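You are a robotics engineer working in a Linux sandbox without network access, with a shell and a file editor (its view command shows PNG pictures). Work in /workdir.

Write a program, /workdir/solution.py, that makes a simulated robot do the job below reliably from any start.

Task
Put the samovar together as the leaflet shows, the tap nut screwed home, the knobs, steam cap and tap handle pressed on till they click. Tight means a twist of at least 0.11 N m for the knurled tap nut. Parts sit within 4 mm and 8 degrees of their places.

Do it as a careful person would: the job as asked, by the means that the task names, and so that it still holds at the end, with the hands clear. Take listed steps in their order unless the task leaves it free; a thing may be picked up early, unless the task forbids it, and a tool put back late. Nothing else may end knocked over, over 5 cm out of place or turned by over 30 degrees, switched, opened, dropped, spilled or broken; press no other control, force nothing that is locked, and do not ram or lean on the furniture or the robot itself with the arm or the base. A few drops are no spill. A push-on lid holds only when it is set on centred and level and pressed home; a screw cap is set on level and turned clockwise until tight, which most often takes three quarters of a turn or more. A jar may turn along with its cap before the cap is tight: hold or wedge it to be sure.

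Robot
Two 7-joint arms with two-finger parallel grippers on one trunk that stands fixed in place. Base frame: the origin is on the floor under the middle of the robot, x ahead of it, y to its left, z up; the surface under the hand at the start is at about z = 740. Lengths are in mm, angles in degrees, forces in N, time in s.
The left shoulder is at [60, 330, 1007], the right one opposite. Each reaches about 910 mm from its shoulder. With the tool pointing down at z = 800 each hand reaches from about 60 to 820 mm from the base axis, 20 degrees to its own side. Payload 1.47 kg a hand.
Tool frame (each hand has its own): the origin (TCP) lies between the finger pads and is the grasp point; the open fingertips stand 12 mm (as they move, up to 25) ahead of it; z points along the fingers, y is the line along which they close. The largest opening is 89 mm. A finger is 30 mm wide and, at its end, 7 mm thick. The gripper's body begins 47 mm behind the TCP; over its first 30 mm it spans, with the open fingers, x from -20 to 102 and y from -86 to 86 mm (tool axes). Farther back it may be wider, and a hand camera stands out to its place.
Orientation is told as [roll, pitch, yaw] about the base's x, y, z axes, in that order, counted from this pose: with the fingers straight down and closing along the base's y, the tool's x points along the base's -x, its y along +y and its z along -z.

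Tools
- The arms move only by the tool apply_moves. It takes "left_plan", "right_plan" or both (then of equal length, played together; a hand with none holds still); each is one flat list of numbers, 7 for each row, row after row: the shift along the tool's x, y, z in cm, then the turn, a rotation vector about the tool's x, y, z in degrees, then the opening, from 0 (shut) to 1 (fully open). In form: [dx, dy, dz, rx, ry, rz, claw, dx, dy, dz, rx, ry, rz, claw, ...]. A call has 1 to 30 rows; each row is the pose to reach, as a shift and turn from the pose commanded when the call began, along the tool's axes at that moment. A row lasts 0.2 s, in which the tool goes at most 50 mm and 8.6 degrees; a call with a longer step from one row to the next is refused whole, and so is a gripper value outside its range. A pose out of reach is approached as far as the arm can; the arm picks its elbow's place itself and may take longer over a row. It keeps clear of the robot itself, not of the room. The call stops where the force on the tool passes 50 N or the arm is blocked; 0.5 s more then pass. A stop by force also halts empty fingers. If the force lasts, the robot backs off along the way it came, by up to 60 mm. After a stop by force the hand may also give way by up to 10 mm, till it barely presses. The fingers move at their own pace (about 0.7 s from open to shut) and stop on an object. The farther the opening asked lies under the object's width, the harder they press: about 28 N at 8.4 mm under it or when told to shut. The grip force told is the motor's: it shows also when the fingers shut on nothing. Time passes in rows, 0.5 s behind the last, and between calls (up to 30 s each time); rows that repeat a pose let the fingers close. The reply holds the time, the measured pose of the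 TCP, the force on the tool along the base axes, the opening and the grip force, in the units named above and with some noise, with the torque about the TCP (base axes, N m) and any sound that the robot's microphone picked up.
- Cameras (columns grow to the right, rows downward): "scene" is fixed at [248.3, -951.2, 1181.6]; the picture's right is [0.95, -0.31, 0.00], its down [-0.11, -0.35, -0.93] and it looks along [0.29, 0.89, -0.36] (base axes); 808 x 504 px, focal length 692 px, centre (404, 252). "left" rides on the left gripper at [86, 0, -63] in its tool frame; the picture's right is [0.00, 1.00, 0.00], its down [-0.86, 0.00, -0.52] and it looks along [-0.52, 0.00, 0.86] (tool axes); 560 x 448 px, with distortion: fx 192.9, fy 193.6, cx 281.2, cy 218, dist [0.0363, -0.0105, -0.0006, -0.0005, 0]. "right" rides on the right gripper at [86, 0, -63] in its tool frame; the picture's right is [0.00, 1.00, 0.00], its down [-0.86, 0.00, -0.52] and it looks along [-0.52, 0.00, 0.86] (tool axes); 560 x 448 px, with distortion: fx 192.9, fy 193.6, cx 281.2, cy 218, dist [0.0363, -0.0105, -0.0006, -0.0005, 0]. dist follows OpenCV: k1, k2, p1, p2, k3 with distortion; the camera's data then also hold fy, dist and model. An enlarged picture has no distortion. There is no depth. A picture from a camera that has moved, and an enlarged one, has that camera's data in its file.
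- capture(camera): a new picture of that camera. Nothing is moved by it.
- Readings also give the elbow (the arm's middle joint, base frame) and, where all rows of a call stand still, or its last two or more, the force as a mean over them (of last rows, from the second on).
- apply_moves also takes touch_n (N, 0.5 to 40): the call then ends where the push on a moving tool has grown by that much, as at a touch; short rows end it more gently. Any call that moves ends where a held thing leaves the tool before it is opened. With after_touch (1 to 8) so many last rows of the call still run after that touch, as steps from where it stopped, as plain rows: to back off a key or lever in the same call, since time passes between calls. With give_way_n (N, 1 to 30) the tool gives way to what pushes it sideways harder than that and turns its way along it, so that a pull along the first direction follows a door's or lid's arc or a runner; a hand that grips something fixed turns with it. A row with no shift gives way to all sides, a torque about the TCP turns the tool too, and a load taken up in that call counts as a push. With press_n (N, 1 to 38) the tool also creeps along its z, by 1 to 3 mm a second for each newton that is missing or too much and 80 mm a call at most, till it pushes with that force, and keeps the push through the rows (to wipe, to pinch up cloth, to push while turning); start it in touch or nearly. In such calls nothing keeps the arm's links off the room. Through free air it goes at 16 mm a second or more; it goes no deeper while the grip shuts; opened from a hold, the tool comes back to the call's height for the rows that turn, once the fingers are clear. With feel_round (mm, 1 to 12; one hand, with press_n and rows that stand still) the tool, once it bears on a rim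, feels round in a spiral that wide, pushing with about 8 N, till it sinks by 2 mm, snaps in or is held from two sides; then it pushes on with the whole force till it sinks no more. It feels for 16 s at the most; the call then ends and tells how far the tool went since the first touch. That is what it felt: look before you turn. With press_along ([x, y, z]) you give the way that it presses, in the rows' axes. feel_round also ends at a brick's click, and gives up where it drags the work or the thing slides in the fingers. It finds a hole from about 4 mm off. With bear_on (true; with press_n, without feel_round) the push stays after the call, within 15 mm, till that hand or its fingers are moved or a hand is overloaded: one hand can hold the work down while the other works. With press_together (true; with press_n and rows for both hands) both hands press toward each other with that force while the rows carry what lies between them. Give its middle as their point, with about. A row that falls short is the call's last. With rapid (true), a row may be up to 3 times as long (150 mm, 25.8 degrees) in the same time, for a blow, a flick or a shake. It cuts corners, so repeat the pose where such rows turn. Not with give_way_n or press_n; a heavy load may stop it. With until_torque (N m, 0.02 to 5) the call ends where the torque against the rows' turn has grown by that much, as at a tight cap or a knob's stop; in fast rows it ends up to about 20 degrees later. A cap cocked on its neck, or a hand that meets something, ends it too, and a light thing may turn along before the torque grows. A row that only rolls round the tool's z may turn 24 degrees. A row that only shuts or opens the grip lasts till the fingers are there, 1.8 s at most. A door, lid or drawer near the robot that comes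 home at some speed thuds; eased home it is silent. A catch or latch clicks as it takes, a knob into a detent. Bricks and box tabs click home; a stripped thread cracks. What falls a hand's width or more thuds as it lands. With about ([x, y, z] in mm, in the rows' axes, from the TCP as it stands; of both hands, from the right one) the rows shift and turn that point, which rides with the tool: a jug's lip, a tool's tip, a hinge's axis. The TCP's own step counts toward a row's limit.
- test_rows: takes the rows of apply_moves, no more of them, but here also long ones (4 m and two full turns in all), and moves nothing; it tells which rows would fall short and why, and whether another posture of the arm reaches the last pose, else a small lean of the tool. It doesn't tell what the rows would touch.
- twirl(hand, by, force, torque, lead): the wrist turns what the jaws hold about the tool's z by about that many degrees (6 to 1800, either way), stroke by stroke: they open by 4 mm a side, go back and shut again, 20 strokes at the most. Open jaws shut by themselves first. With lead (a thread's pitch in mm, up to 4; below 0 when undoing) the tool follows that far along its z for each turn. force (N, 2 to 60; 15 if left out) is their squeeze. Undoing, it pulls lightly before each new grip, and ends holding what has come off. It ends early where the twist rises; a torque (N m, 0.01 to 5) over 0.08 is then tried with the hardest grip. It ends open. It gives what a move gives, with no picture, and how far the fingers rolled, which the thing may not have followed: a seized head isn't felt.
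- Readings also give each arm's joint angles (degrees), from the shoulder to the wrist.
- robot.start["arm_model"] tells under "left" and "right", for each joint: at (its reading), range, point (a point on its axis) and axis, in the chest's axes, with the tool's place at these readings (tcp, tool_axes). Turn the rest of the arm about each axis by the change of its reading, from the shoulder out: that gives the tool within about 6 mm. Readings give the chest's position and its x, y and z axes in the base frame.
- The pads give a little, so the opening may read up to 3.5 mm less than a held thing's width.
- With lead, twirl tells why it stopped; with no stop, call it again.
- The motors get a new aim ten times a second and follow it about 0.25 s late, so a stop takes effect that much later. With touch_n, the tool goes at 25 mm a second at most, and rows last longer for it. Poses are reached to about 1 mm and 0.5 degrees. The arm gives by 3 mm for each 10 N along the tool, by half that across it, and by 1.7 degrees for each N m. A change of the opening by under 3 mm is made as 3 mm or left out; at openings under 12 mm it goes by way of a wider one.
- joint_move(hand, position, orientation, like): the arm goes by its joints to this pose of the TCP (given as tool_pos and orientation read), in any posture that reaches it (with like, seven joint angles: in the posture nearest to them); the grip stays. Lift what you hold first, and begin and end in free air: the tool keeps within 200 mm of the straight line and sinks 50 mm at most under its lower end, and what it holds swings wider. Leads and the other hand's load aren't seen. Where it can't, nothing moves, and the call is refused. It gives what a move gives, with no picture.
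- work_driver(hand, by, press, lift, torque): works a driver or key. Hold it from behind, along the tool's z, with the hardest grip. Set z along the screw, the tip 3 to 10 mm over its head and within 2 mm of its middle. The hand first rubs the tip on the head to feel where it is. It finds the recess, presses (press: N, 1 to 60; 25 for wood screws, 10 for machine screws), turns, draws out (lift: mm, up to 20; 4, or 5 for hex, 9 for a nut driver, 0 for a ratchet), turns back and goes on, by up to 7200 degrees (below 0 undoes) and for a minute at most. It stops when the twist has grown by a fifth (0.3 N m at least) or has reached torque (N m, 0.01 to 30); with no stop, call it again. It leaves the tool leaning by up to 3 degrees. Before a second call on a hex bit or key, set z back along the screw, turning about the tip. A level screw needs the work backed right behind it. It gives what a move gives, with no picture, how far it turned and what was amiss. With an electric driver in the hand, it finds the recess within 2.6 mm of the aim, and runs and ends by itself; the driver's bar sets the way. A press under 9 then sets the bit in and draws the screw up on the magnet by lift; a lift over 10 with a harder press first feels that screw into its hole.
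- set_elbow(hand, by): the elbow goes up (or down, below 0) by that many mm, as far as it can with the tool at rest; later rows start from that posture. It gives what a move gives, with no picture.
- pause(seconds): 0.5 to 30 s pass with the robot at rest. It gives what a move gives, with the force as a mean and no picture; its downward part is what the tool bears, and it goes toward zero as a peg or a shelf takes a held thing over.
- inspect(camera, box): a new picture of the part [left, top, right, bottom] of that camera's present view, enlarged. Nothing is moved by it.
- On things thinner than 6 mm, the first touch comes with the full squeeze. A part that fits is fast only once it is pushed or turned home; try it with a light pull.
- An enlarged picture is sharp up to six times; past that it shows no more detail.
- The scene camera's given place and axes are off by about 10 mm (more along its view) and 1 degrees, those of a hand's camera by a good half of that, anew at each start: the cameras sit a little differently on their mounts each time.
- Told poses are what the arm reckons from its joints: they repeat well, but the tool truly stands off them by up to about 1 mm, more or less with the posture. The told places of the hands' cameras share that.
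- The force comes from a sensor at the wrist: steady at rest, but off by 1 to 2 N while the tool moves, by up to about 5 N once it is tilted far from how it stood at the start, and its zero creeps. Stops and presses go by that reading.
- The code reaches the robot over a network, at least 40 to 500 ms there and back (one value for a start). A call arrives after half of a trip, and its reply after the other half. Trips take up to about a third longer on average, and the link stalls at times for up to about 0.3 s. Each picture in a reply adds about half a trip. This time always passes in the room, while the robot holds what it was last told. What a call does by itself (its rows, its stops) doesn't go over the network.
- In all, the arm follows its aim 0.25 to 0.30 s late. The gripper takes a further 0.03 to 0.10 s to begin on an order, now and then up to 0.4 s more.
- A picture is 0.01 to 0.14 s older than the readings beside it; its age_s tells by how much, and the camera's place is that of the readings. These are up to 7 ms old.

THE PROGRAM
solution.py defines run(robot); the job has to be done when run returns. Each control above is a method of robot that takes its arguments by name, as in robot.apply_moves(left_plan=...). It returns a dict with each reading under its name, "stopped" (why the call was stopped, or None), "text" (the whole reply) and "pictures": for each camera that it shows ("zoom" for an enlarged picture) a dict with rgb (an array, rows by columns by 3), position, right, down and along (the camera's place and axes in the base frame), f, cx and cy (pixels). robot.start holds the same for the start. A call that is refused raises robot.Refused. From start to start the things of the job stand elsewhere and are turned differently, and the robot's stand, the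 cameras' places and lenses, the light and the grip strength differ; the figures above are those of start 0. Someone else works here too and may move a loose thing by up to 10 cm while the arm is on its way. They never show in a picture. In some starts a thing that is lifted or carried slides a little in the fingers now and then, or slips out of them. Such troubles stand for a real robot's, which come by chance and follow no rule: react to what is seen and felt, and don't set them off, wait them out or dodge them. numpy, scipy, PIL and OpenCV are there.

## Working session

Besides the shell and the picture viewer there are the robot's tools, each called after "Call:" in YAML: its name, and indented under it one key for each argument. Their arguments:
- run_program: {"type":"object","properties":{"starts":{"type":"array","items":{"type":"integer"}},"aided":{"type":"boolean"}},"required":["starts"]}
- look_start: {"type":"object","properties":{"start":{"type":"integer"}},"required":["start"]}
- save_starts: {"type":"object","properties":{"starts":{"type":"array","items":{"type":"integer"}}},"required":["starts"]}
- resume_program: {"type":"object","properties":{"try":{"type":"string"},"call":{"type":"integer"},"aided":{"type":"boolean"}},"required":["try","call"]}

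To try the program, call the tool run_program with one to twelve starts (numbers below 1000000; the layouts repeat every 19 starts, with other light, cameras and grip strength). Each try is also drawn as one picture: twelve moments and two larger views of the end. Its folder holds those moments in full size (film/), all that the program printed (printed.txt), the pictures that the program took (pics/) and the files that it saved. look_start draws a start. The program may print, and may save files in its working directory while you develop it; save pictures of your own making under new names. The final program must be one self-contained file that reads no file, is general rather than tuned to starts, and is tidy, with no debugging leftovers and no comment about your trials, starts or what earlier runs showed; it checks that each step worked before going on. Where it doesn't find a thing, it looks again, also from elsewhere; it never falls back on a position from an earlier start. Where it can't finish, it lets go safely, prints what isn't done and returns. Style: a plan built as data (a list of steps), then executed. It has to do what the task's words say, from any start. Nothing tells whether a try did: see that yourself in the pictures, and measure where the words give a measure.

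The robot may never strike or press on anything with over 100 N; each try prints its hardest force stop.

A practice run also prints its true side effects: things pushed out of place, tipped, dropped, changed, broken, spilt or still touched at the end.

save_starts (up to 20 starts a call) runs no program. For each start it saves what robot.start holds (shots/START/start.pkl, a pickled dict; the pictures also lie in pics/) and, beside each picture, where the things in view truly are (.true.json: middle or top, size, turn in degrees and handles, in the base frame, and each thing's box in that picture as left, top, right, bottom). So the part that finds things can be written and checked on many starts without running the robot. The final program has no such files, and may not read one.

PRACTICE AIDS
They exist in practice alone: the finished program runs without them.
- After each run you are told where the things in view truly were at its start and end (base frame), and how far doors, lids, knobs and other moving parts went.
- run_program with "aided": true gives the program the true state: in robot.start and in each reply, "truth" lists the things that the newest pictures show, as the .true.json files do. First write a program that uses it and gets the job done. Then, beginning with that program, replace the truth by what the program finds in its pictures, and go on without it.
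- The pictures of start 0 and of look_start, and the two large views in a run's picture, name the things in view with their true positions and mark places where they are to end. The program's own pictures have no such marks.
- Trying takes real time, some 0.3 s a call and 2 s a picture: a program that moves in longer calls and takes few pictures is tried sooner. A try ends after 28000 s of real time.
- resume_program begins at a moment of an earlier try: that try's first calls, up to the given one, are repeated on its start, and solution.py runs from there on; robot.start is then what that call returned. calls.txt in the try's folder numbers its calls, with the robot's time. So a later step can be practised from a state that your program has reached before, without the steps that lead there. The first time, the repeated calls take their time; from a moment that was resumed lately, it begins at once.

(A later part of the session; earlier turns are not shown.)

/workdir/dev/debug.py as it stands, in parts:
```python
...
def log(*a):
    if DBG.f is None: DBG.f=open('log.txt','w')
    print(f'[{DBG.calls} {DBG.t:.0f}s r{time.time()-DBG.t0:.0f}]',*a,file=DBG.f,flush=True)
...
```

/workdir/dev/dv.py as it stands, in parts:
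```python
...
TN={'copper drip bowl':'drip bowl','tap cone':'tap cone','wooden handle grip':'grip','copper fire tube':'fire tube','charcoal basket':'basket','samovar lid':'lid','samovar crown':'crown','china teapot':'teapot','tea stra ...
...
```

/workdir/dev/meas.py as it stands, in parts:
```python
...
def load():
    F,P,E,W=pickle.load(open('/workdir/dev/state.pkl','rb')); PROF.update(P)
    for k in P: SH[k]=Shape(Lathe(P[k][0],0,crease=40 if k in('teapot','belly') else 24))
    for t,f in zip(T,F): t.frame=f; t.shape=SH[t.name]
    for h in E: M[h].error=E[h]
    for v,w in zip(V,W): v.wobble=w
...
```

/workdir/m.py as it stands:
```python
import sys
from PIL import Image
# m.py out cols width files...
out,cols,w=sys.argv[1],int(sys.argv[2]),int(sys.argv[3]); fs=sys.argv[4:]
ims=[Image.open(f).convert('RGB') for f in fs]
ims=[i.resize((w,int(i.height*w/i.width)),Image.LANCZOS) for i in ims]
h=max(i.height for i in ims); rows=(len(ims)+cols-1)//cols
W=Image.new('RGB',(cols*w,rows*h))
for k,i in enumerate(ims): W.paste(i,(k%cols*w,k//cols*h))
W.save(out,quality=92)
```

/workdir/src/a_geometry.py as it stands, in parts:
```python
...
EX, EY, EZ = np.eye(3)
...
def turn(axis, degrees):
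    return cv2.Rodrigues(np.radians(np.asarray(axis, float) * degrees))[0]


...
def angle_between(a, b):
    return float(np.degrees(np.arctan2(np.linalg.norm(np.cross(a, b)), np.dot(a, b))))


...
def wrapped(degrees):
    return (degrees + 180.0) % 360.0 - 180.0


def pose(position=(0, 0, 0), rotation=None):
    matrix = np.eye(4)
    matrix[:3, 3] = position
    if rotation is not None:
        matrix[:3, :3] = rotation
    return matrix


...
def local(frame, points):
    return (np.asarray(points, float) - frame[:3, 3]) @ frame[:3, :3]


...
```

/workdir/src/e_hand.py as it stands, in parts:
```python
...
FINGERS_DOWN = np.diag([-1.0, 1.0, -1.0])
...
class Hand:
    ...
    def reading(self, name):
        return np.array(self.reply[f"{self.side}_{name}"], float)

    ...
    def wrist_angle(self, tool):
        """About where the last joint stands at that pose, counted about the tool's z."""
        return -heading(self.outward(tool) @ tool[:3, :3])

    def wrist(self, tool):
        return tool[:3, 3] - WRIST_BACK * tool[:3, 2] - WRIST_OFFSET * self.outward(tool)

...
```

```bash
cd /workdir && cat > lg <<'EOF'
#!/bin/bash
# lg run_dir from_call to_call [grep -v pattern]
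awk -v a=$2 -v b=$3 '{n=substr($1,2)+0} n>=a&&n<=b' runs/$1/log.txt | sed -E 's/ [0-9]+s r[0-9]+\]/]/; s/array//; s/stopped in row ([0-9]+).*changed by as much.*/TOUCH\1/; s/ +/ /g; s/, /,/g; s/\[ /[/g; s/ \]/]/g; s/\{.touch_n.: ([0-9.]+)\}/t\1/; s/ Tz -?0\.0[0-2]? / /; s/ moved / /' | grep -Ev "${4:-XXXX}" | cut -c1-${W:-190}
EOF
chmod +x lg
grep -h "== state\|!! \|! \| set \|snap" runs/014_start20/log.txt | cut -c1-110 | head -40; grep -h "== state\|!! \|! \| set " runs/014_start31/log.txt | cut -c1-80 | tr '\n' ';' | sed 's/  */ /g'
```

```text
[57 102s r190] == state drip bowl
[74 150s r247]   set drip bowl proud 1.13
[77 152s r250] == state tap cone
[91 173s r277]   set tap cone proud 0.59
[94 176s r280] == state tap nut
[108 201s r316]   set tap nut proud -1.41
[171 352s r573] == state tap handle
[216 452s r713] !  slid tap handle
[224 478s r770] !  slid tap handle
[230 492s r800] !! trouble in place the tap handle does not go into its place
[258 537s r860] !  slid tap handle
[275 574s r953] !  slid tap handle
[277 585s r983] !! trouble in place the tap handle does not go into its place
[301 626s r1038] !  slid tap handle
[303 628s r1042] !  slid tap handle
[305 630s r1046] !  slid tap handle
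[307 632s r1050] !  slid tap handle
[311 645s r1083]   set tap handle proud 1.80
[319 655s r1097]     r 4  [313.0, -18.3, 908.1] [0.2, 0.4, -96.4] F [-1.5, -2.0, 24.7] Tz 0.0 w 0.0 22.0 j7 -2
[320 656s r1098] == state grip
[330 696s r1158] !  slid grip
[332 698s r1162] !  slid grip
[339 710s r1179]   set grip proud 1.41
[342 712s r1182] == state grip
[346 752s r1244] !! trouble in place something is in the fingers' way at the grip
[370 789s r1288] !! trouble in place the right hand fell short of its aim
[374 824s r1345] !! trouble in place the right hand fell short of its aim
[378 860s r1403] !! trouble in place the right hand fell short of its aim
[382 895s r1462] !! trouble in place the right hand fell short of its aim
[386 930s r1519] !! trouble in place the right hand fell short of its aim
[390 963s r1575] !! trouble in place the right hand fell short of its aim
[420 997s r1604] == state end
[56 101s r194] == state drip bowl;[70 134s r228] set drip bowl proud 1.22;[73 137s r231] == state tap cone;[82 152s r248] ! slid tap cone;[84 153s r251] ! slid tap cone;[88 159s r258] ! slid tap cone;[91 169s r273] ! slid tap cone;[95 173s r280] ! slid tap cone;[102 187s r300] ! slid tap cone;[105 208s r331] !! trouble in place the tap cone does not go into its place;[109 214s r340] ! slid tap cone;[130 249s r379] set tap cone proud -0.32;[133 252s r382] == state tap nut;[144 272s r410] set tap nut proud -0.50;[216 459s r705] == state tap handle;[252 527s r783] set tap handle proud 1.97;[261 538s r798] == state grip;[280 600s r914] set grip proud -0.58;[283 602s r917] == state grip;[298 632s r959] set grip proud -0.12;[301 634s r963] == state fire tube;[314 662s r999] set fire tube proud -0.38;[317 665s r1002] == state basket;[329 691s r1034] set basket proud -0.27;[332 694s r1038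] == state lid;[346 724s r1078] set lid proud -0.67;[349 727s r1082] == state steam cap;[362 753s r1112] set steam cap proud 1.03;[372 766s r1137] == state knob;[384 788s r1163] set knob proud -0.19;[394 801s r1195] == state knob;[406 822s r1224] set knob proud -0.22;[415 834s r1251] == state crown;[426 853s r1278] set crown proud -0.02;[429 856s r1282] == state teapot;[441 878s r1311] ! slid teapot;[443 882s r1318] set teapot proud 0.74;[446 884s r1321] == state strainer;[458 910s r1355] set strainer proud -0.63;[461 913s r1359] == state teapot lid;[472 934s r1391] set teapot lid proud -0.19;[476 941s r1400] == state end;
```

```bash
cd /workdir && W=150 ./lg 014_start31 74 104 "see in_fingers"; python3 m.py v/a.jpg 4 400 $(ls runs/014_start31/o0{7[6-9],8[0-9],9[0-1]}_*jpg | head -12); ls runs/014_start31/o0{7[6-9],8[0-9],9[0-1]}_*jpg | head -12 | xargs -n1 basename | tr '\n' ' '
```

```text
[74] r 16 [448.0,-357.3,828.8] [-0.3,0.1,-167.8] F [0.2,0.0,-0.1] w 31.6 0.0 j7 -17.7 
[75] r 3 t8.0 [448.9,-357.6,828.8] [0.1,-0.2,-167.7] F [0.0,0.3,0.1] w 31.6 0.0 j7 -16.8 
[76] see pick tap cone 0.96 [-0.42 -0.44 0. 0. -0.02 0.] at [448.54 -358.17 744.] lean 0.0 err (([-0.47,-1.17,0.]),0,52.0)
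[77] r 3 t8.0 [448.6,-358.1,797.9] [0.0,0.4,-168.2] F [-0.1,-0.2,0.0] w 31.6 0.0 j7 -14.2 
[78] r 1 [448.6,-358.0,797.9] [0.0,0.4,-168.2] F [0.0,0.0,0.1] w 10.0 28.2 j7 -14.2 
[79] see pick tap cone 0.71 [0.07 -0.41 0. 0.01 -0. 0.01] at [448.58 -358.43 744.] lean 0.0 err (([-0.43,-1.43,0.]),1,52.0)
[80] r 2 [448.2,-358.2,812.5] [0.1,0.4,-168.2] F [-0.1,0.2,-0.5] w 10.0 27.7 j7 -15.7 
[81] r 15 [466.0,-25.8,893.8] [-0.3,0.0,-125.2] F [0.2,0.2,-0.2] w 10.0 27.5 j7 -8.3 
[82] slide tap cone [-1.61 0.01 0.83 -0.02 0.75 0.]
[82] ! slid tap cone
[82] see see_base body 0.9 [-2.3 3.47 -0. 0. -0. 0.] at [579.81 -1.49 740.] lean 0.0 err (([-0.4 ,2.28,0.]),0,-83.0)
[83] r 3 [465.0,-21.5,895.7] [0.2,-0.4,-125.3] F [0.2,0.0,-0.5] w 10.0 28.3 j7 -7.1 
[84] slide tap cone [-1.84 0.03 1.86 -0.02 1.99 -0.]
[84] ! slid tap cone
[84] see see_base body 0.88 [0.34 0.18 0. -0. 0. -0.] at [580.15 -1.32 740.] lean 0.0 err (([-0.06,2.45,0.]),0,-83.0)
[85] r 3 [466.9,-18.0,893.5] [-0.3,-2.6,-125.2] F [-0.2,-0.1,-0.3] w 10.0 28.1 j7 -5.9 
[86] r 8 t3.0 [466.5,-17.5,881.3] [-0.3,-2.6,-125.2] F [0.0,0.2,-0.3] w 10.0 28.2 j7 -5.2 TOUCH5
[87] r 6 t8.0 [466.1,-17.9,869.2] [-0.3,-2.6,-125.2] F [-0.2,0.0,-0.3] w 10.0 28.2 j7 -4.6 TOUCH6
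[88] slide tap cone [6.06 0.14 -6.75 0.03 -8.9 0.01]
[88] ! slid tap cone
[89] r 4 {'press_n': 6.0,'press_along': '.','feel_round': 3.5} [464.9,-19.4,859.9] [0.0,-2.2,-125.7] F [0.6,0.0,0.4] w 10.0 27.5 j7 -3.7 the right too
[90] r 5 [461.2,-26.4,889.8] [0.1,6.3,-125.6] F [0.2,0.1,-0.6] w 10.0 27.6 j7 -11.7 
[91] slide tap cone [0.62 0.09 -0.71 -0.07 2.44 -0.01]
[91] ! slid tap cone
[91] see see_base body 0.9 [-0.03 -0.11 0. 0. -0. -0.] at [580.12 -1.42 740.] lean 0.0 err (([-0.09,1.35,0.]),0,-83.0)
[92] r 3 [460.2,-26.4,886.6] [-0.3,4.3,-125.7] F [0.1,-0.3,-0.5] w 10.0 27.9 j7 -10.3 
[93] r 9 t3.0 [460.3,-26.5,881.8] [-0.3,4.3,-125.7] F [0.0,-0.5,0.6] w 10.0 27.9 j7 -9.9 TOUCH3
[94] r 8 t8.0 [460.5,-26.4,881.5] [-0.3,4.3,-125.7] F [0.0,-0.3,-0.3] w 10.0 27.8 j7 -9.9 TOUCH3
[95] slide tap cone [-1.04 0.04 0.6 0.03 -3.94 0.01]
[95] ! slid tap cone
[96] r 4 {'press_n': 6.0,'press_along': '.','feel_round': 3.5} [462.8,-22.0,859.4] [-0.1,5.0,-125.6] F [0.6,-0.1,0.5] w 10.0 28.1 j7 -7.5 the right to
[97] r 4 [460.6,-27.0,889.9] [-0.2,7.9,-125.6] F [0.5,-0.3,-0.3] w 10.0 27.8 j7 -13.6 
[98] slide tap cone [-0.3 0.02 0.31 0.04 0.06 0.]
[98] see see_base body 0.9 [-0.09 0.06 0. 0. -0. -0.] at [580.03 -1.36 740.] lean 0.0 err (([-0.18,1.41,0.]),0,-83.0)
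[99] r 3 [460.1,-26.5,886.5] [-0.3,7.9,-125.6] F [0.5,0.1,-0.4] w 10.0 28.0 j7 -13.2 
[100] r 9 t3.0 [459.7,-25.7,876.8] [0.2,7.9,-125.6] F [0.7,1.1,-0.2] w 10.0 28.2 j7 -11.5 TOUCH5
[101] r 6 t8.0 [460.9,-24.6,859.8] [0.2,8.3,-125.5] F [1.2,2.6,0.0] w 10.0 28.0 j7 -9.8 TOUCH6
[102] slide tap cone [5.97 -0.06 -4.84 -0.03 3.19 -0.01]
[102] ! slid tap cone
[103] r 4 {'press_n': 6.0,'press_along': '.','feel_round': 3.5} [462.3,-22.6,859.0] [0.8,5.8,-126.0] F [-9.5,-7.3,8.5] w 9.6 27.6 j7 -7.0 the right to
[104] r 6 [461.6,-26.7,883.0] [0.5,5.9,-126.3] F [0.3,0.0,-0.6] w 9.6 27.9 j7 -10.2 
o076_9_pick_tapcone.jpg o079_10_pick_tapcone.jpg o079_11_in_fingers_tapcone.jpg o082_12_in_fingers_tapcone.jpg o082_13_see_base_body.jpg o084_14_in_fingers_tapcone.jpg o084_15_see_base_body.jpg o088_16_in_fingers_tapcone.jpg o091_17_in_fingers_tapcone.jpg o091_18_see_base_body.jpg 
```

View /workdir/v/a.jpg

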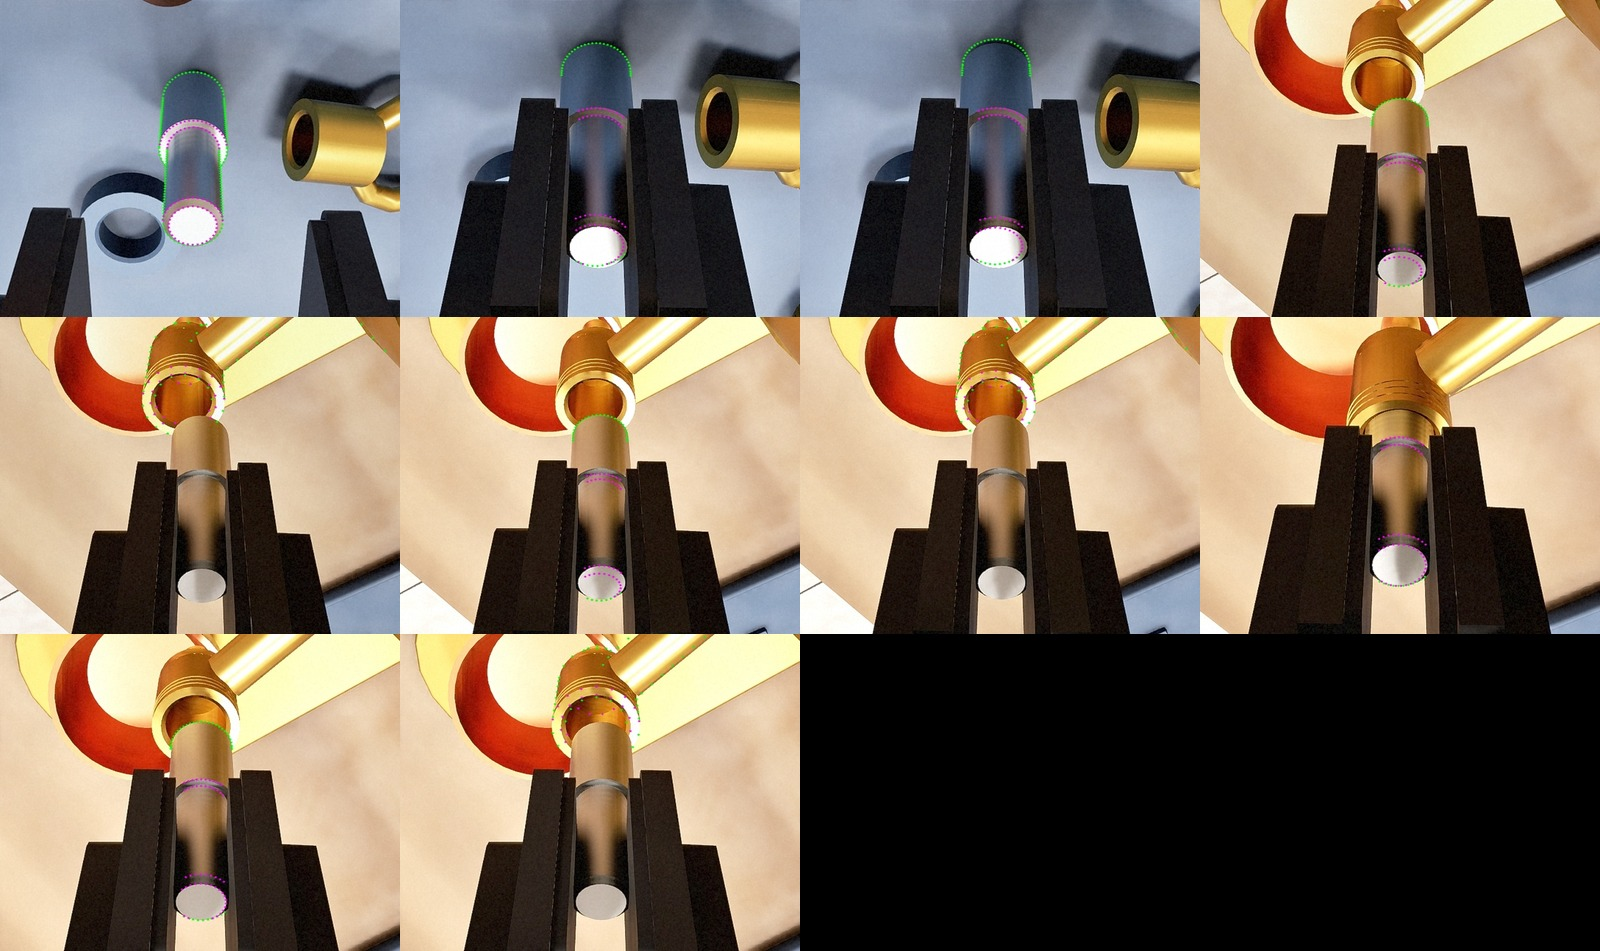

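```bash
cd /workdir && export OMP_NUM_THREADS=1 && cat > dev/held.py <<'EOF'
# true in-hand motion of held things, and true jumps of loose things, from aided records
exec(open('/workdir/dev/dv.py').read())
for d in sys.argv[1:]:
    start,rec=pickle.load(open(f'/workdir/runs/{d}/rec.pkl','rb')); last=start; ref={}; where={}; out=[]
    for c,n,k,r in rec:
        if n!='inspect':
            last=r
            for s in('left','right'):
                if r[s+'_grip_force']<8: ref.pop(s,None)
            continue
        s=k['camera']; ro,pi,ya=last[s+'_orientation']; T=pose(last[s+'_tool_pos'],turn(EZ,ya)@turn(EY,pi)@turn(EX,ro)@FINGERS_DOWN)
        if last[s+'_grip_force']>8 and last[s+'_gripper_width']>2 and r.get('truth'):
            if s not in ref:
                q=min(r['truth'],key=lambda q:np.linalg.norm((local(T,q['centre'])-[0,0,25])*[1,1,.3])); ref[s]=[q['name'],local(T,q['centre']),q['tilt'],q['yaw']-ya]
            L=[q for q in r['truth'] if q['name']==ref[s][0]]
            if not L: continue
            q=min(L,key=lambda q:np.linalg.norm(local(T,q['centre']))); p=local(T,q['centre'])
            if 1.7<np.linalg.norm(p-ref[s][1])<40: out.append(f"{c} {TN.get(q['name'])} {(p-ref[s][1]).round(1)} tilt {ref[s][2]}>{q['tilt']}"); ref[s][1:3]=p,q['tilt']
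    print(d,'; '.join(out))
EOF
python3 dev/held.py 014_start20 014_start21 014_start22 014_start31; grep -n "== state tap h\|!! " runs/014_start21/log.txt | cut -c1-100
```

```text
014_start20 
014_start21 
014_start22 
014_start31 
165:[165 337s r550] == state tap handle
179:[178 360s r576] !! trouble in place the tap handle slipped out of the fingers
226:[235 453s r679] !! trouble in place the tap handle slipped out of the fingers
253:[274 526s r760] !! trouble in place the tap handle slipped out of the fingers
298:[331 667s r983] !! trouble in place the left hand fell short of its aim
316:[348 699s r1021] !! trouble in place the left hand fell short of its aim
327:[359 718s r1052] !! trouble in place the tap handle is no longer where it was
455:[498 987s r1449] !! trouble in place the tap handle does not go into its place
```

```bash
cd /workdir && W=170 ./lg 014_start21 166 236 "see in_fingers|w 88.8"; F=$(ls runs/014_start21/o{17,22,23}*jpg | grep -v in_fingers| head -8); python3 m.py v/a.jpg 4 400 $F; echo $F | xargs -n1 basename | tr '\n' ' '
```

```text
[166] r 20 [440.0,-310.9,835.0] [-0.1,10.1,66.3] F [0.3,0.5,0.4] w 88.9 0.0 j7 129.6 
[168] r 16 [373.8,-349.6,835.1] [-0.2,9.8,176.2] F [0.1,0.5,0.1] w 88.9 0.0 j7 10.8 
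[170] r 16 [433.0,-399.2,835.4] [0.2,10.0,-73.6] F [0.0,0.6,0.1] w 88.9 0.0 j7 -127.6 
[171] see study tap handle 0.66 [-0.29 -0.78 -4.24 -17.74 6.01 2.91] at [411.72 -334.89 751.4] lean 88.2 err (([0.82,0.7 ,0.06]),92,24.0)
[171] plan tap handle right cost 5.0 tilt 60>-28 open 54 to [379.75 -30.13 740.]
[172] r 9 [428.1,-370.1,815.1] [0.2,60.0,-64.5] F [0.4,0.3,-0.6] Tz 0.09 w 53.4 0.1 j7 -171.8 
[173] r 3 t8.0 [427.6,-369.4,800.0] [-0.8,59.8,-65.8] F [0.1,0.2,-0.2] Tz 0.05 w 53.4 0.1 j7 -172.6 
[174] see pick tap handle 0.64 [-0.06 0.43 -0.01 0.07 0.18 -0.71] at [411.65 -334.46 752.45] lean 88.4 err (([0.52,1.02,1.05]),92,24.0)
[175] r 3 t8.0 [428.2,-369.5,770.1] [0.1,60.1,-65.6] F [0.1,0.5,-0.3] Tz 0.06 w 53.4 0.1 j7 -174.5 
[176] r 1 [427.9,-369.8,770.4] [0.0,60.1,-65.6] F [0.4,0.5,0.2] Tz 0.07 w 31.2 27.7 j7 -174.5 
[177] see pick tap handle 0.62 [1.72 1.62 0.12 0.19 0.06 -3.16] at [413.54 -332.77 752.56] lean 88.6 err (([0.32,0.25,1.1]),92,21.0)
[178] r 2 [427.6,-369.7,784.7] [0.0,60.1,-65.6] F [0.1,0.5,-0.5] Tz 0.06 w 0.0 22.7 j7 -173.5 stopped in row 2 (right hand): the held thing left the tool; the commanded p
[178] !! trouble in place the tap handle slipped out of the fingers
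[179] r 5 t10.0 [427.3,-369.0,804.5] [-0.1,60.1,-65.7] F [0.0,0.6,-0.3] Tz 0.06 w 0.0 22.4 j7 -172.0 
[180] r 5 t10.0 [427.9,-369.7,824.7] [-0.1,60.1,-65.7] F [0.4,0.6,-0.3] Tz 0.12 w 0.0 22.2 j7 -170.4 
[181] r 9 [428.5,-380.4,940.1] [0.0,10.0,-73.8] F [0.1,0.3,0.0] w 88.9 0.0 j7 -111.7 
[186] r 16 [392.7,-351.0,938.8] [-0.1,10.2,176.7] F [0.5,0.4,0.0] w 88.9 0.1 j7 5.7 
[191] r 16 [432.2,-327.0,939.1] [0.1,10.4,66.4] F [0.1,0.1,0.2] w 88.9 0.1 j7 120.4 
[195] search tap handle [0.67 0.63 0.43 0.33] [414.14 -336.72 755.13] lean 101 (([0.31,1.48,-0.97]),93,21.0)
[196] r 5 [441.3,-312.8,835.1] [0.1,9.8,65.8] F [0.1,0.4,0.2] w 88.9 0.1 j7 129.0 
[198] r 16 [373.9,-352.5,834.6] [0.0,10.1,175.8] F [0.3,0.4,0.1] w 88.9 0.1 j7 3.1 
[200] r 16 [434.1,-402.1,835.3] [0.0,9.9,-74.3] F [0.2,0.2,0.2] w 88.9 0.0 j7 -128.7 
[201] see study tap handle 0.62 [-0.05 -0.22 -0.69 0.74 -15.89 -0.85] at [414.08 -336.94 754.45] lean 96.1 err (([0.85,1.19,0.17]),93,21.0)
[202] r 3 [434.0,-402.0,836.4] [0.0,9.9,-74.3] F [0.0,0.3,0.2] w 88.9 0.0 j7 -128.5 
[204] r 16 [375.3,-354.0,836.1] [-0.3,9.9,175.8] F [0.2,0.3,0.2] w 88.9 0.0 j7 3.3 
[206] r 16 [440.9,-313.3,836.7] [0.0,9.9,65.8] F [-0.1,0.6,0.2] w 88.9 0.0 j7 129.0 
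[207] see study tap handle 0.67 [-0.14 0.1 -2.67 -5.79 2.67 -0.18] at [413.94 -336.84 751.77] lean 91.7 err (([0.57,1.12,-0.85]),93,21.0)
[207] plan tap handle right cost 5.6 tilt -35>57 open 54 to [379.75 -30.13 740.]
[208] r 10 [424.9,-365.3,817.7] [0.0,-34.7,111.0] F [0.0,0.3,-0.2] w 53.4 0.2 j7 31.7 
[209] r 3 t8.0 [424.6,-364.4,802.3] [0.4,-35.1,110.8] F [0.1,0.4,0.2] Tz 0.04 w 53.4 0.0 j7 30.9 
[210] see pick tap handle 0.65 [-0.19 1.14 -0.02 0.18 -0.06 1.14] at [413.75 -335.7 752.88] lean 91.8 err (([0.79,2.42,0.21]),93,21.0)
[211] r 3 t8.0 [425.1,-364.1,773.9] [-0.2,-35.3,111.6] F [-0.1,0.3,0.0] w 53.4 0.2 j7 28.5 
[212] r 1 [425.4,-364.0,774.4] [-0.4,-35.2,112.0] F [1.0,0.0,2.5] w 31.2 27.9 j7 28.3 
[213] see pick tap handle 0.53 [-0.27 -0.02 0.07 -0.07 -0.17 0.04] at [413.82 -335.59 752.96] lean 91.7 err (([-0.13,1.54,0.33]),90,26.0)
[214] r 2 [425.2,-364.2,788.7] [-0.3,-35.2,111.9] F [0.1,0.0,-0.5] w 31.2 28.2 j7 29.2 
[215] r 18 [357.8,-24.9,872.6] [-0.6,56.7,170.4] F [0.2,0.1,-0.4] w 31.2 27.5 j7 90.1 
[216] r 5 t8.0 [358.5,-25.8,785.3] [-0.7,56.7,170.4] F [0.2,0.3,-0.3] Tz -0.04 w 31.2 27.6 j7 125.0 
[217] slide tap handle [-1.16 0. 0.6 -0.02 1.73 0.08]
[217] ! slid tap handle
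[218] r 5 t2.5 [358.3,-25.4,769.6] [-0.7,56.7,170.4] F [-0.1,0.4,0.4] w 31.2 28.4 j7 131.0 TOUCH5
[219] r 1 [358.4,-25.5,769.6] [-0.7,56.7,170.4] F [0.0,0.2,0.1] Tz -0.03 w 42.1 0.0 j7 131.0 
[220] r 3 [358.0,-26.0,799.1] [-0.7,56.7,170.3] F [0.0,0.3,-0.3] Tz -0.03 w 42.1 0.0 j7 127.1 
[221] r 13 [363.0,14.4,918.1] [0.1,10.0,113.4] F [0.4,0.4,0.2] w 88.9 0.0 j7 112.3 
[223] r 16 [345.2,-62.0,845.4] [0.0,9.8,-137.0] F [0.3,0.3,0.2] w 88.9 0.1 j7 36.3 
[225] r 16 [422.2,-52.0,911.4] [0.0,10.0,-26.8] F [0.3,0.4,0.2] Tz 0.03 w 88.9 0.1 j7 -79.9 
[226] see study tap handle 0.76 [0.39 -1.03 -1.26 0.37 0.33 -11.44] at [380.96 -30.97 738.74] lean 0.5 err (([0.06,-0.12,-1.81]),0,80.0)
[226] plan tap handle left cost 2.1 tilt 0>0 open 28 to [371.42 101.4 839.]
[227] r 18 [328.6,-485.4,1076.0] [0.2,0.1,-92.8] F [0.4,0.5,0.1] w 88.9 0.0 j7 -62.3 
[228] l 20 [380.4,-31.2,864.9] [0.0,-0.1,80.3] F [-0.4,-0.1,0.2] w 28.9 0.0 j7 -30.4 
[229] l 4 t8.0 [380.6,-31.4,821.4] [0.1,-0.1,79.8] F [-0.3,-0.2,0.3] w 28.9 0.0 j7 -27.0 
[230] see pick tap handle 0.75 [-0.47 0.17 -0. 0. 0.01 0.69] at [380.59 -30.95 740.] lean 0.0 err (([-0.41,0.05,-0.55]),0,80.0)
[231] l 3 t8.0 [380.9,-31.0,784.6] [-0.1,0.0,81.0] F [-0.3,-0.1,0.4] w 28.9 0.1 j7 -22.7 
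[232] l 1 [380.9,-31.1,784.7] [-0.1,0.0,81.0] F [-0.3,-0.2,0.3] w 5.5 27.0 j7 -22.7 
[233] see pick tap handle 0.92 [-0.23 0.13 -0. -0.01 0. -0.29] at [380.73 -30.87 740.] lean 0.0 err (([-0.27,0.13,-0.55]),0,81.0)
[234] l 2 [381.1,-30.9,799.6] [-0.1,0.0,81.0] F [0.0,0.0,-0.1] w 5.5 27.1 j7 -23.5 
[235] l 9 [377.4,24.0,879.3] [-0.3,0.1,81.0] F [-0.2,-0.3,0.3] w 0.0 23.0 j7 -39.3 stopped in row 5 (left hand): the held thing left the tool; the commanded pose is now t
[235] !! trouble in place the tap handle slipped out of the fingers
[236] l 5 t10.0 [377.1,24.2,898.9] [-0.1,0.0,81.0] F [-0.1,-0.2,0.0] w 0.0 22.6 j7 -40.0 
o171_24_study_taphandle.jpg o174_25_pick_taphandle.jpg o177_26_pick_taphandle.jpg o226_34_study_taphandle.jpg o230_35_pick_taphandle.jpg o233_36_pick_taphandle.jpg 
```

View /workdir/v/a.jpg

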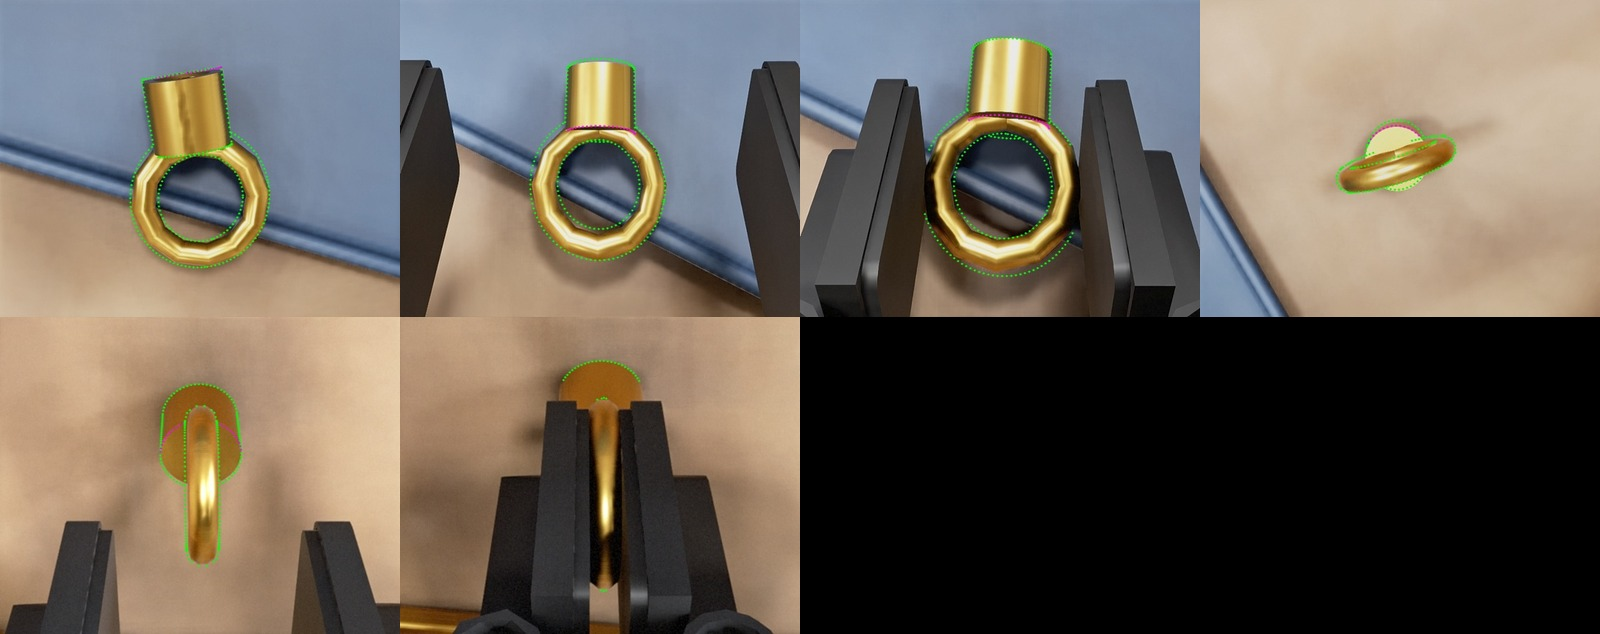

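```bash
cd /workdir && W=230 ./lg 014_start21 264 275 "see in_fingers"; echo; W=330 ./lg 014_start21 328 332 "see in_fingers"; echo; W=330 ./lg 014_start20 368 371 "see in_fingers"; python3 - <<'EOF'
import pickle
for d,cs in (('014_start21',(235,274,331)),('014_start20',(369,370))):
    s,rec=pickle.load(open(f'/workdir/runs/{d}/rec.pkl','rb'))
    for c,n,k,r in rec:
        if c in cs:
            h='left' if 'left_plan' in k else 'right'
            print(c,r[h+'_joint angles'],r[h+'_elbow'],[l for l in r['text'].split('\n') if not l.startswith(('left_','right_','chest','t:'))])
print([ (j['range'] if isinstance(j,dict) else j) for j in [s['arm_model']['right']]])
EOF
```

```text
[264] r 16 [328.9,-3.5,830.7] [0.0,10.0,114.5] F [0.3,0.1,0.2] w 88.9 0.0 j7 109.2 
[265] see study tap handle 0.72 [0.63 -0.22 -0.46 -4.33 -2.41 -1.27] at [363.79 -33.86 752.09] lean 102.9 err (([0.92,0.53,0.31]),103,129.0)
[265] plan tap handle left cost 7.5 tilt -33>62 open 54 to [354.82 -30.06 741.16]
[266] r 20 [328.7,-485.7,1077.9] [0.1,-0.1,30.8] F [0.2,0.2,0.2] w 88.9 0.0 j7 113.4 
[267] l 20 [342.0,-53.5,807.7] [-0.1,-33.0,40.5] F [-0.4,0.6,1.3] Tz -0.08 w 53.8 0.0 j7 -55.9 
[268] l 3 t8.0 [342.1,-53.4,801.7] [-0.1,-33.0,40.6] F [-0.2,0.6,1.4] Tz -0.05 w 53.8 0.0 j7 -55.8 
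[269] see pick tap handle 0.66 [-0.42 0.19 0.06 -0. -0.09 0.22] at [363.37 -33.67 752.28] lean 102.9 err (([0.56,0.66,0.47]),103,129.0)
[270] l 3 t8.0 [340.2,-52.5,769.9] [-0.1,-33.0,41.1] F [-0.2,0.6,1.4] Tz -0.07 w 53.8 0.0 j7 -54.6 
[271] l 1 [340.2,-52.4,769.9] [-0.1,-33.0,41.1] F [-0.4,0.8,1.3] Tz -0.08 w 31.6 27.7 j7 -54.6 
[272] see pick tap handle 0.75 [0.19 -0.46 -0.08 -0.03 0.29 -0.84] at [362.91 -33.39 752.2] lean 102.7 err (([-0.12,0.17,0.48]),102,129.0)
[273] l 2 [340.3,-52.6,784.3] [-0.1,-33.0,41.1] F [-0.3,0.7,1.0] Tz -0.07 w 31.6 27.6 j7 -55.3 
[274] l 23 [335.0,-30.0,815.7] [-15.5,58.2,159.1] F [0.0,2.5,2.1] Tz -0.33 w 0.0 20.8 j7 136.9 stopped in row 20 (left hand): the held thing left the tool; the commanded pose is now the measured one
[274] !! trouble in place the tap handle slipped out of the fingers
[275] l 5 t10.0 [335.3,-29.3,835.8] [-15.6,58.2,159.0] F [0.0,2.6,2.1] Tz -0.36 w 0.0 20.9 j7 132.8 

[328] l 16 [379.2,271.6,834.9] [0.3,10.2,-72.2] F [-0.8,-0.9,0.5] Tz -0.04 w 88.9 0.1 j7 138.9 
[329] see study tap handle 0.7 [0.5 -0.74 -1.06 -3.46 -0.17 -1.17] at [379.35 301.03 753.21] lean 99.6 err (([0.37,-0.1 ,-1.38]),103,-138.0)
[329] plan tap handle left cost 6.0 tilt 60>-35 open 54 to [355.87 -8.17 740.69]
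[330] l 24 [366.3,301.0,838.7] [24.6,7.3,-148.6] F [0.0,1.1,0.8] Tz -0.05 w 53.8 0.0 j7 74.1 left hand out of reach,approached as far as the arm can: row 12 (row 12: the arm would meet the robot's body; short by 3.0 mm and 8.0 degrees)
[331] l 13 [366.3,301.1,838.6] [24.5,7.3,-148.5] F [0.0,1.0,0.8] Tz -0.05 w 53.8 0.1 j7 74.2 left hand out of reach,approached as far as the arm can: row 1 (row 1: the arm would meet the robot's body; short by 3.0 mm and 8.0 degrees)
[331] !! trouble in place the left hand fell short of its aim
[332] l 5 t10.0 [366.1,300.7,858.5] [24.5,7.4,-148.6] F [-0.2,1.1,1.0] Tz -0.05 w 53.8 0.1 j7 74.9 

[368] r 23 [-77.9,-231.9,1007.2] [4.6,8.0,178.2] F [0.7,-0.6,0.8] w 88.8 0.0 j7 175.3 right hand out of reach,approached as far as the arm can: row 18 (row 18: joint 1,7 at its end (1 is at the shoulder); short by 7.0 mm and 10.0 degrees)
[369] r 7 t8.0 [-78.8,-230.9,1004.9] [4.6,8.0,178.3] F [0.6,-0.3,1.0] w 88.8 0.1 j7 175.1 right hand out of reach,approached as far as the arm can: row 1 (row 1: joint 1,7 at its end (1 is at the shoulder); short by 31.0 mm and 6.0 degrees)
[370] r 7 t8.0 [-79.7,-228.8,1001.8] [4.6,8.0,178.3] F [0.6,-0.1,0.6] w 88.8 0.0 j7 174.9 right hand out of reach,approached as far as the arm can: row 1 (row 1: joint 1,7 at its end (1 is at the shoulder); short by 31.0 mm and 7.0 degrees)
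[370] !! trouble in place the right hand fell short of its aim
[371] r 5 t10.0 [-79.4,-229.1,1022.1] [4.6,8.0,178.3] F [0.1,-0.4,0.3] w 88.8 0.0 j7 174.9 
235 [-40.3, 15.9, 86.5, 130.4, -20.9, 50.2, -39.3] [157.0, 344.0, 1287.9] ["left joints allow a turn about the tool's z of: [160.0, -220.0]", 'stopped in row 5 (left hand): the held thing left the tool; the commanded pose is now the measured one']
274 [-36.6, -42.3, 105.8, 143.7, -71.8, 18.1, 136.9] [-77.1, 166.0, 1214.1] ["left joints allow a turn about the tool's z of: [310.0, -40.0]", 'stopped in row 20 (left hand): the held thing left the tool; the commanded pose is now the measured one']
331 [-123.4, 98.2, 95.2, 167.7, -87.3, 73.6, 74.2] [-55.9, 602.1, 970.1] ["left hand out of reach, approached as far as the arm can: row 1 (row 1: the arm would meet the robot's body; short by 3.0 mm and 8.0 degrees)", "left joints allow a turn about the tool's z of: [250.0, -40.0]"]
369 [-175.5, -63.2, -24.1, 150.0, -17.5, 99.3, 175.1] [297.0, -289.9, 1181.9] ['right hand out of reach, approached as far as the arm can: row 1 (row 1: joint 1, 7 at its end (1 is at the shoulder); short by 31.0 mm and 6.0 degrees)', "right joints allow a turn about the tool's z of: [0.0, -220.0]"]
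370 [-175.5, -63.0, -24.6, 150.4, -17.9, 98.7, 174.9] [297.0, -289.9, 1183.0] ['right hand out of reach, approached as far as the arm can: row 1 (row 1: joint 1, 7 at its end (1 is at the shoulder); short by 31.0 mm and 7.0 degrees)', "right joints allow a turn about the tool's z of: [0.0, -220.0]"]
[[[-175.0, 175.0], [-116.0, 118.0], [-175.0, 175.0], [-3.0, 181.0], [-175.0, 175.0], [-95.0, 178.0], [-175.0, 175.0]]]
```

```bash
cd /workdir && W=210 ./lg 014_start20 342 368 "see in_fingers"; echo;  W=170 ./lg 014_start20 204 230 "see in_fingers"; grep -h "out of reach" runs/014_start{22,31}/log.txt | sed 's/  */ /g; s/F \[.*j7//; s/hand out of reach, approached as far as the arm can//' | cut -c1-220 | head
```

```text
[342] see check grip 0.85 [-1.54 0.55 -0.03 0.04 0.33 -0.39] at [468.69 64.8 870.28] lean 89.7 err (([-0.1 ,1.41,0.46]),11,83.0)
[342] == state grip
[342] plan grip right cost 19.3 tilt -32>-32 open 28 to [385.73 -136.09 870.3]
[343] r 23 [244.6,-465.3,810.9] [0.0,-32.1,80.9] F [1.2,-0.5,0.0] Tz 0.08 w 28.3 0.1 j7 24.7 
[344] r 3 t8.0 [245.7,-465.6,802.0] [-0.1,-32.1,80.9] F [1.1,-0.2,0.1] Tz 0.06 w 28.3 0.1 j7 24.0 
[345] see pick grip 0.84 [-0.13 0.67 -0.06 -0.37 0.06 0.08] at [250.67 -430.08 749.03] lean 89.8 err (([0.79,1.31,0.11]),0,171.0)
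[346] r 3 t8.0 [244.4,-463.2,777.4] [-0.1,-31.6,81.0] F [1.2,-0.2,0.6] Tz 0.07 w 28.3 0.0 j7 21.8 TOUCH3
[346] !! trouble in place something is in the fingers' way at the grip
[347] r 5 t10.0 [244.8,-463.2,797.2] [-0.1,-31.6,81.0] F [1.3,-0.4,0.0] Tz 0.09 w 28.3 0.0 j7 23.8 
[348] r 5 t10.0 [244.9,-463.4,817.5] [-0.1,-31.6,81.0] F [1.3,-0.6,0.5] Tz 0.09 w 28.3 0.0 j7 25.7 
[349] r 10 [269.4,-445.3,938.2] [-0.1,9.9,34.8] F [0.5,-0.8,1.5] w 88.8 0.1 j7 100.7 
[354] r 16 [223.7,-444.1,939.4] [0.0,9.8,144.9] F [0.5,-0.6,0.5] w 88.8 0.0 j7 4.1 
[359] r 16 [236.9,-487.3,938.5] [0.2,9.9,-105.2] F [0.7,-0.7,0.4] Tz 0.03 w 88.8 0.1 j7 -92.2 
[363] search grip [0.73 0.73 0.26 0.25] [250.84 -430.98 749.] lean 90 (([0.69,0.45,0.09]),0,171.0)
[364] r 5 [231.4,-505.5,841.0] [0.1,10.0,-105.3] F [0.8,-0.6,0.8] w 88.8 0.1 j7 -96.3 
[366] r 24 [120.5,-406.9,1103.0] [-5.0,-4.0,95.4] F [0.5,-0.8,0.9] w 88.8 0.0 j7 29.3 
[367] r 21 [5.8,-308.3,1102.2] [5.4,-3.5,-64.1] F [0.8,-0.1,1.0] w 88.8 0.0 j7 109.0 
[368] r 23 [-77.9,-231.9,1007.2] [4.6,8.0,178.2] F [0.7,-0.6,0.8] w 88.8 0.0 j7 175.3 right hand out of reach,approached as far as the arm can: row 18 (row 18: joint 1,7 at its end (1 is at the shoulder); short

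[204] r 1 [409.4,-279.2,788.9] [-0.3,0.3,-127.2] F [-0.4,-0.6,0.5] w 5.5 27.4 j7 -39.8 
[205] see pick tap handle 0.92 [-0.57 -0.56 -0. 0.01 0.02 0.08] at [408.41 -280.12 743.99] lean 0.0 err (([0.42,0.88,-0.56]),0,53.0)
[206] r 2 [408.8,-279.1,804.0] [-0.2,0.3,-127.2] F [-0.1,-0.7,0.2] w 5.5 27.1 j7 -33.1 
[207] r 15 [313.7,-10.0,910.3] [0.0,0.3,-96.1] F [-0.2,-0.6,0.6] w 5.5 27.3 j7 -25.7 
[208] slide tap handle [-0.33 -0.02 0.21 0.03 0.43 0.09]
[208] see see_base tap cone 0.85 [1.51 0.02 0. -0. 0. -0.] at [316.34 -12.4 806.] lean 0.0 err (([0.34,0.6 ,0.]),0,21.0)
[209] r 3 [315.6,-10.4,907.2] [-0.5,0.7,-96.2] F [0.0,-0.6,0.6] w 5.5 27.4 j7 -26.8 
[210] r 7 t3.0 [315.8,-10.0,887.5] [-0.5,0.7,-96.2] F [0.2,-1.0,1.5] w 5.5 26.8 j7 -28.2 TOUCH7
[211] r 2 t8.0 [316.3,-9.9,887.4] [-0.5,0.7,-96.2] F [-0.2,-0.8,2.0] w 5.5 26.9 j7 -28.3 TOUCH2
[212] slide tap handle [0.07 -0. -0.06 0. 0. 0.02]
[213] r 4 {'press_n': 6.0,'press_along': '.','feel_round': 3.5} [315.4,-13.5,887.6] [-0.3,1.8,-96.3] F [4.2,3.5,3.6] w 5.5 27.8 j7 -26.2 the right tool went since the fir
[214] r 4 [312.4,-12.6,906.8] [-0.6,-0.4,-96.4] F [-0.3,-0.8,0.6] w 5.5 27.1 j7 -24.5 
[215] r 3 [315.7,-9.8,910.1] [-0.2,0.6,-95.9] F [0.0,-1.1,0.6] w 5.5 27.0 j7 -24.9 
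[216] slide tap handle [1.25 -0.03 -0.44 0.02 -2.06 0.18]
[216] ! slid tap handle
[216] see see_base tap cone 0.75 [-0.68 -1.7 0. 0. 0. 0.] at [315.66 -14.1 806.] lean 0.0 err (([0.66,0.9 ,0.]),0,27.0)
[217] r 3 [314.0,-14.0,908.0] [-0.3,2.5,-96.1] F [0.1,-0.8,0.9] w 5.5 27.5 j7 -24.3 
[218] r 7 t3.0 [314.8,-13.6,888.1] [-0.3,2.4,-96.1] F [0.4,-1.4,2.0] w 5.5 27.2 j7 -25.8 TOUCH7
[219] r 2 t8.0 [315.2,-13.6,888.0] [-0.3,2.4,-96.1] F [0.0,-1.7,3.0] w 5.5 27.3 j7 -25.9 TOUCH2
[220] slide tap handle [0.48 0.01 -0.48 0.05 -0.26 -0.06]
[221] r 4 {'press_n': 6.0,'press_along': '.','feel_round': 3.5} [313.8,-17.6,887.4] [-0.3,4.0,-96.2] F [4.3,2.4,7.9] w 5.5 26.8 j7 -23.5 the right tool went since the fir
[222] r 4 [311.7,-16.7,904.5] [-0.7,1.7,-95.8] F [-0.1,-0.5,0.8] w 5.5 27.0 j7 -22.7 
[223] r 3 [314.6,-13.6,910.3] [0.0,2.4,-96.5] F [-0.1,-0.6,0.7] w 5.5 27.1 j7 -21.4 
[224] slide tap handle [0.79 0.02 -0.54 0.04 -1.04 -0.08]
[224] ! slid tap handle
[224] see see_base tap cone 0.53 [-1.31 -1.46 -0. -0. 0. -0.] at [314.35 -15.56 806.] lean 0.0 err (([1.35,2.44,-0.]),0,34.0)
[225] r 3 [312.7,-16.0,906.1] [-0.1,3.6,-96.0] F [0.0,-0.7,0.7] w 5.5 27.0 j7 -21.6 
[226] r 7 t3.0 [313.3,-17.3,895.7] [-0.1,3.6,-96.0] F [0.3,-0.8,0.9] w 5.5 27.4 j7 -22.2 TOUCH5
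[227] r 4 t8.0 [313.3,-17.2,888.0] [-0.2,3.2,-96.1] F [-0.5,-2.2,2.7] w 5.5 27.1 j7 -22.7 TOUCH4
[228] slide tap handle [0.54 -0. -0.33 0.05 -0.74 -0.]
[229] r 4 {'press_n': 6.0,'press_along': '.','feel_round': 3.5} [312.2,-20.8,887.9] [0.5,4.8,-96.0] F [0.3,-0.3,1.6] w 5.5 27.4 j7 -20.7 the right tool went since the fir
[230] r 5 [312.6,-16.8,909.4] [-0.1,3.5,-96.0] F [0.3,-0.8,0.2] w 5.5 27.2 j7 -20.2 
[230] !! trouble in place the tap handle does not go into its place
```

```bash
cd /workdir && export OMP_NUM_THREADS=1 && cat > dev/span.py <<'EOF'
exec(open('/workdir/dev/dv.py').read())
class R: pass
rows=[]
for d in sys.argv[1:]:
    R.start,rec=pickle.load(open(f'{d}/rec.pkl','rb')); H={s:Hand(R,s) for s in('left','right')}
    for c,n,k,r in rec:
        if n!='apply_moves': continue
        h=H['left' if 'left_plan' in k else 'right']; h.reply=r; T=h.tool; J=h.reading('joint angles')
        w=h.wrist(T)-h.shoulder
        rows.append((np.linalg.norm(w),np.hypot(*w[:2]),w[2],angle_between(T[:3,2],-EZ),*J,wrapped(-h.sign*J[6]-h.wrist_angle(T)),'out of reach' in r['text'],int(d.split('start')[1]),c))
rows=np.array(rows); np.set_printoptions(precision=0)
if __name__=='__main__':
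  seen=set()
  for r in rows[np.argsort(rows[:,0])]:
    key=tuple(np.round(r[:4]/25))
    if (r[0]<235 or abs(r[11])>45) and key not in seen: seen.add(key); print(' '.join('%4.0f'%x for x in r))
EOF
echo "span    r    z tilt  joints                             dj7 short start call"; python3 dev/span.py runs/014_start* | head -60
```

```text
span    r    z tilt  joints                             dj7 short start call
 139  133  -39   56 -167  109   51  172  -91   63  -58  -53    1   21  348
 150  138   58   10 -152   46  143  176  -40   40   26  -26    0   21  326
 151  144  -46   60 -160   93   56  171  -77   44  -57  -49    1   21  347
 163  160   34   26 -123   98   95  168  -87   74   74  -53    1   21  330
 164  148  -71   60 -157   93   49  168  -82   41  -59  -54    0   21  346
 168  159   54   26 -122   98  101  167  -82   75   75  -52    0   21  332
 175  159   73   26 -120   98  106  166  -77   76   76  -51    0   21  333
 176  141  106   10 -126   69  130  169  -53   69   40  -40    0   21  354
 183   83  163   10  -31  -74   -4  172   -4   73    4    4    0   20  354
 186   92  162   25  -22  -74   -2  170   23   77  -77  -22    0   20   33
 189  180   55   10 -120   34  135  168  -42   34   29  -29    0   21  370
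 189  189  -11   38  -96   21  119  162  -88   50  -44   57    0   20  191
 191  189  -25   38  -95   14  117  161  -90   44  -40   59    0   20  187
 193  190  -38   38  -92    6  114  160  -91   38  -36   61    0   20  189
 197  191   50   38 -104   37  133  162  -77   64  -58   52    0   20  186
 198   93  175   20  -47  -87   35  166   35   78    0  -32    0   20   38
 201  201   12    0  -25  -12   33  168   16   24   -8  -11    0   31  377
 201  117  164   25   -6  -64   -6  167   19   67  -71   16    0   20    9
 201  188   72   10 -133   37  135  166  -41   39   29   29    0   20  196
 202  200   27    0  -23  -17   31  167   18   28   -9  -13    0   31  379
 204  200   40    0  -22  -20   30  167   20   32  -11  -14    0   31  374
 213  212   -7   35  -96   48   83  163  -47   17  -48  -33    0   21  367
 213  213   11    0  -84  -27   80  162   52   34   -6  -36    0   20   98
 213  122  175   20  -34  -72   33  164   28   66    9   24    0   20   14
 213  213  -17   35  -93   47   78  162  -48   15  -49  -34    0   21  363
 214  212   26    0  -79  -31   74  162   51   39   -6  -36    0   20  101
 214  210   38    0  -62  -35   70  162   51   44  -17  -36    0   20   82
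 216  213   34   35 -105   54   96  163  -44   29  -46  -31    0   21  362
 217  214   34    0  -79  -34   72  161   51   43   -7  -36    0   20   96
 217  213   43    0  -76  -36   70  161   51   46   -7  -36    0   20   95
 222  211   68    0  -58  -41   63  161   48   52  -16  -35    0   20   79
 222  152  162   25    1  -56  -21  164    4   56  -58    3    0   21    9
 223  151  165   25   39  -64  -35  163  -15   58  -42   12    0   21   32
 229  222   53   26 -106   45  105  161  -35   31  -24  -25    0   21  361
 235  223   74   10 -143   31  125  159  -43   38   31   31    0   31  238
 235  228  -59   60 -136   -7  154  153  -87   56  155   56    0   31  230
 237  227  -69   60 -129  -11  146  153  -88   53  158   57    0   31  235
 241  228  -80   60 -132  -14  149  152  -88   52  160   58    0   31  231
 247  228  -94   60 -132  -19  149  151  -89   50  164   58    0   31  233
 257  257   18   10  -89   80   93  150  -80   93   13  -55    0   21  321
 262  257   48   10  -89   79   99  149  -75   95   12  -55    0   21  323
 268  257   75   10  -89   80  104  148  -71   98   12  -55    0   21  318
 283  281  -29   59  -29  -35   97  145  -70   23  129  -51    0   21  276
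 284  273   78   10 -101   97  104  145  -73  100  -67  -55    0   21  324
 285  281  -46   59  -33  -38  102  145  -71   20  133  -52    0   21  275
 289  282  -63   59  -37  -42  106  144  -72   18  137  -54    0   21  274
 298  271  126   10 -100   78  109  143  -59   89  -72  -49    0   21  352
 304  258  162    6  -70   68  118  142  -60   92   66  -50    0   21  310
 349   15  349    6 -129  -81  -12  137   -8  128  109   70    0   20  367
 393  234  316    0 -116   73  137  123  -46  115  -62   55    0   21  227
 441  441    6   10  -12   78   85  111  -86   88  -39  -45    0   21  315
 442  440   36   10  -12   75   88  111  -84   90  -40  -46    0   21  312
 450  439   99   10  -13   72   94  109  -78   95  -41  -45    0   21  311
```

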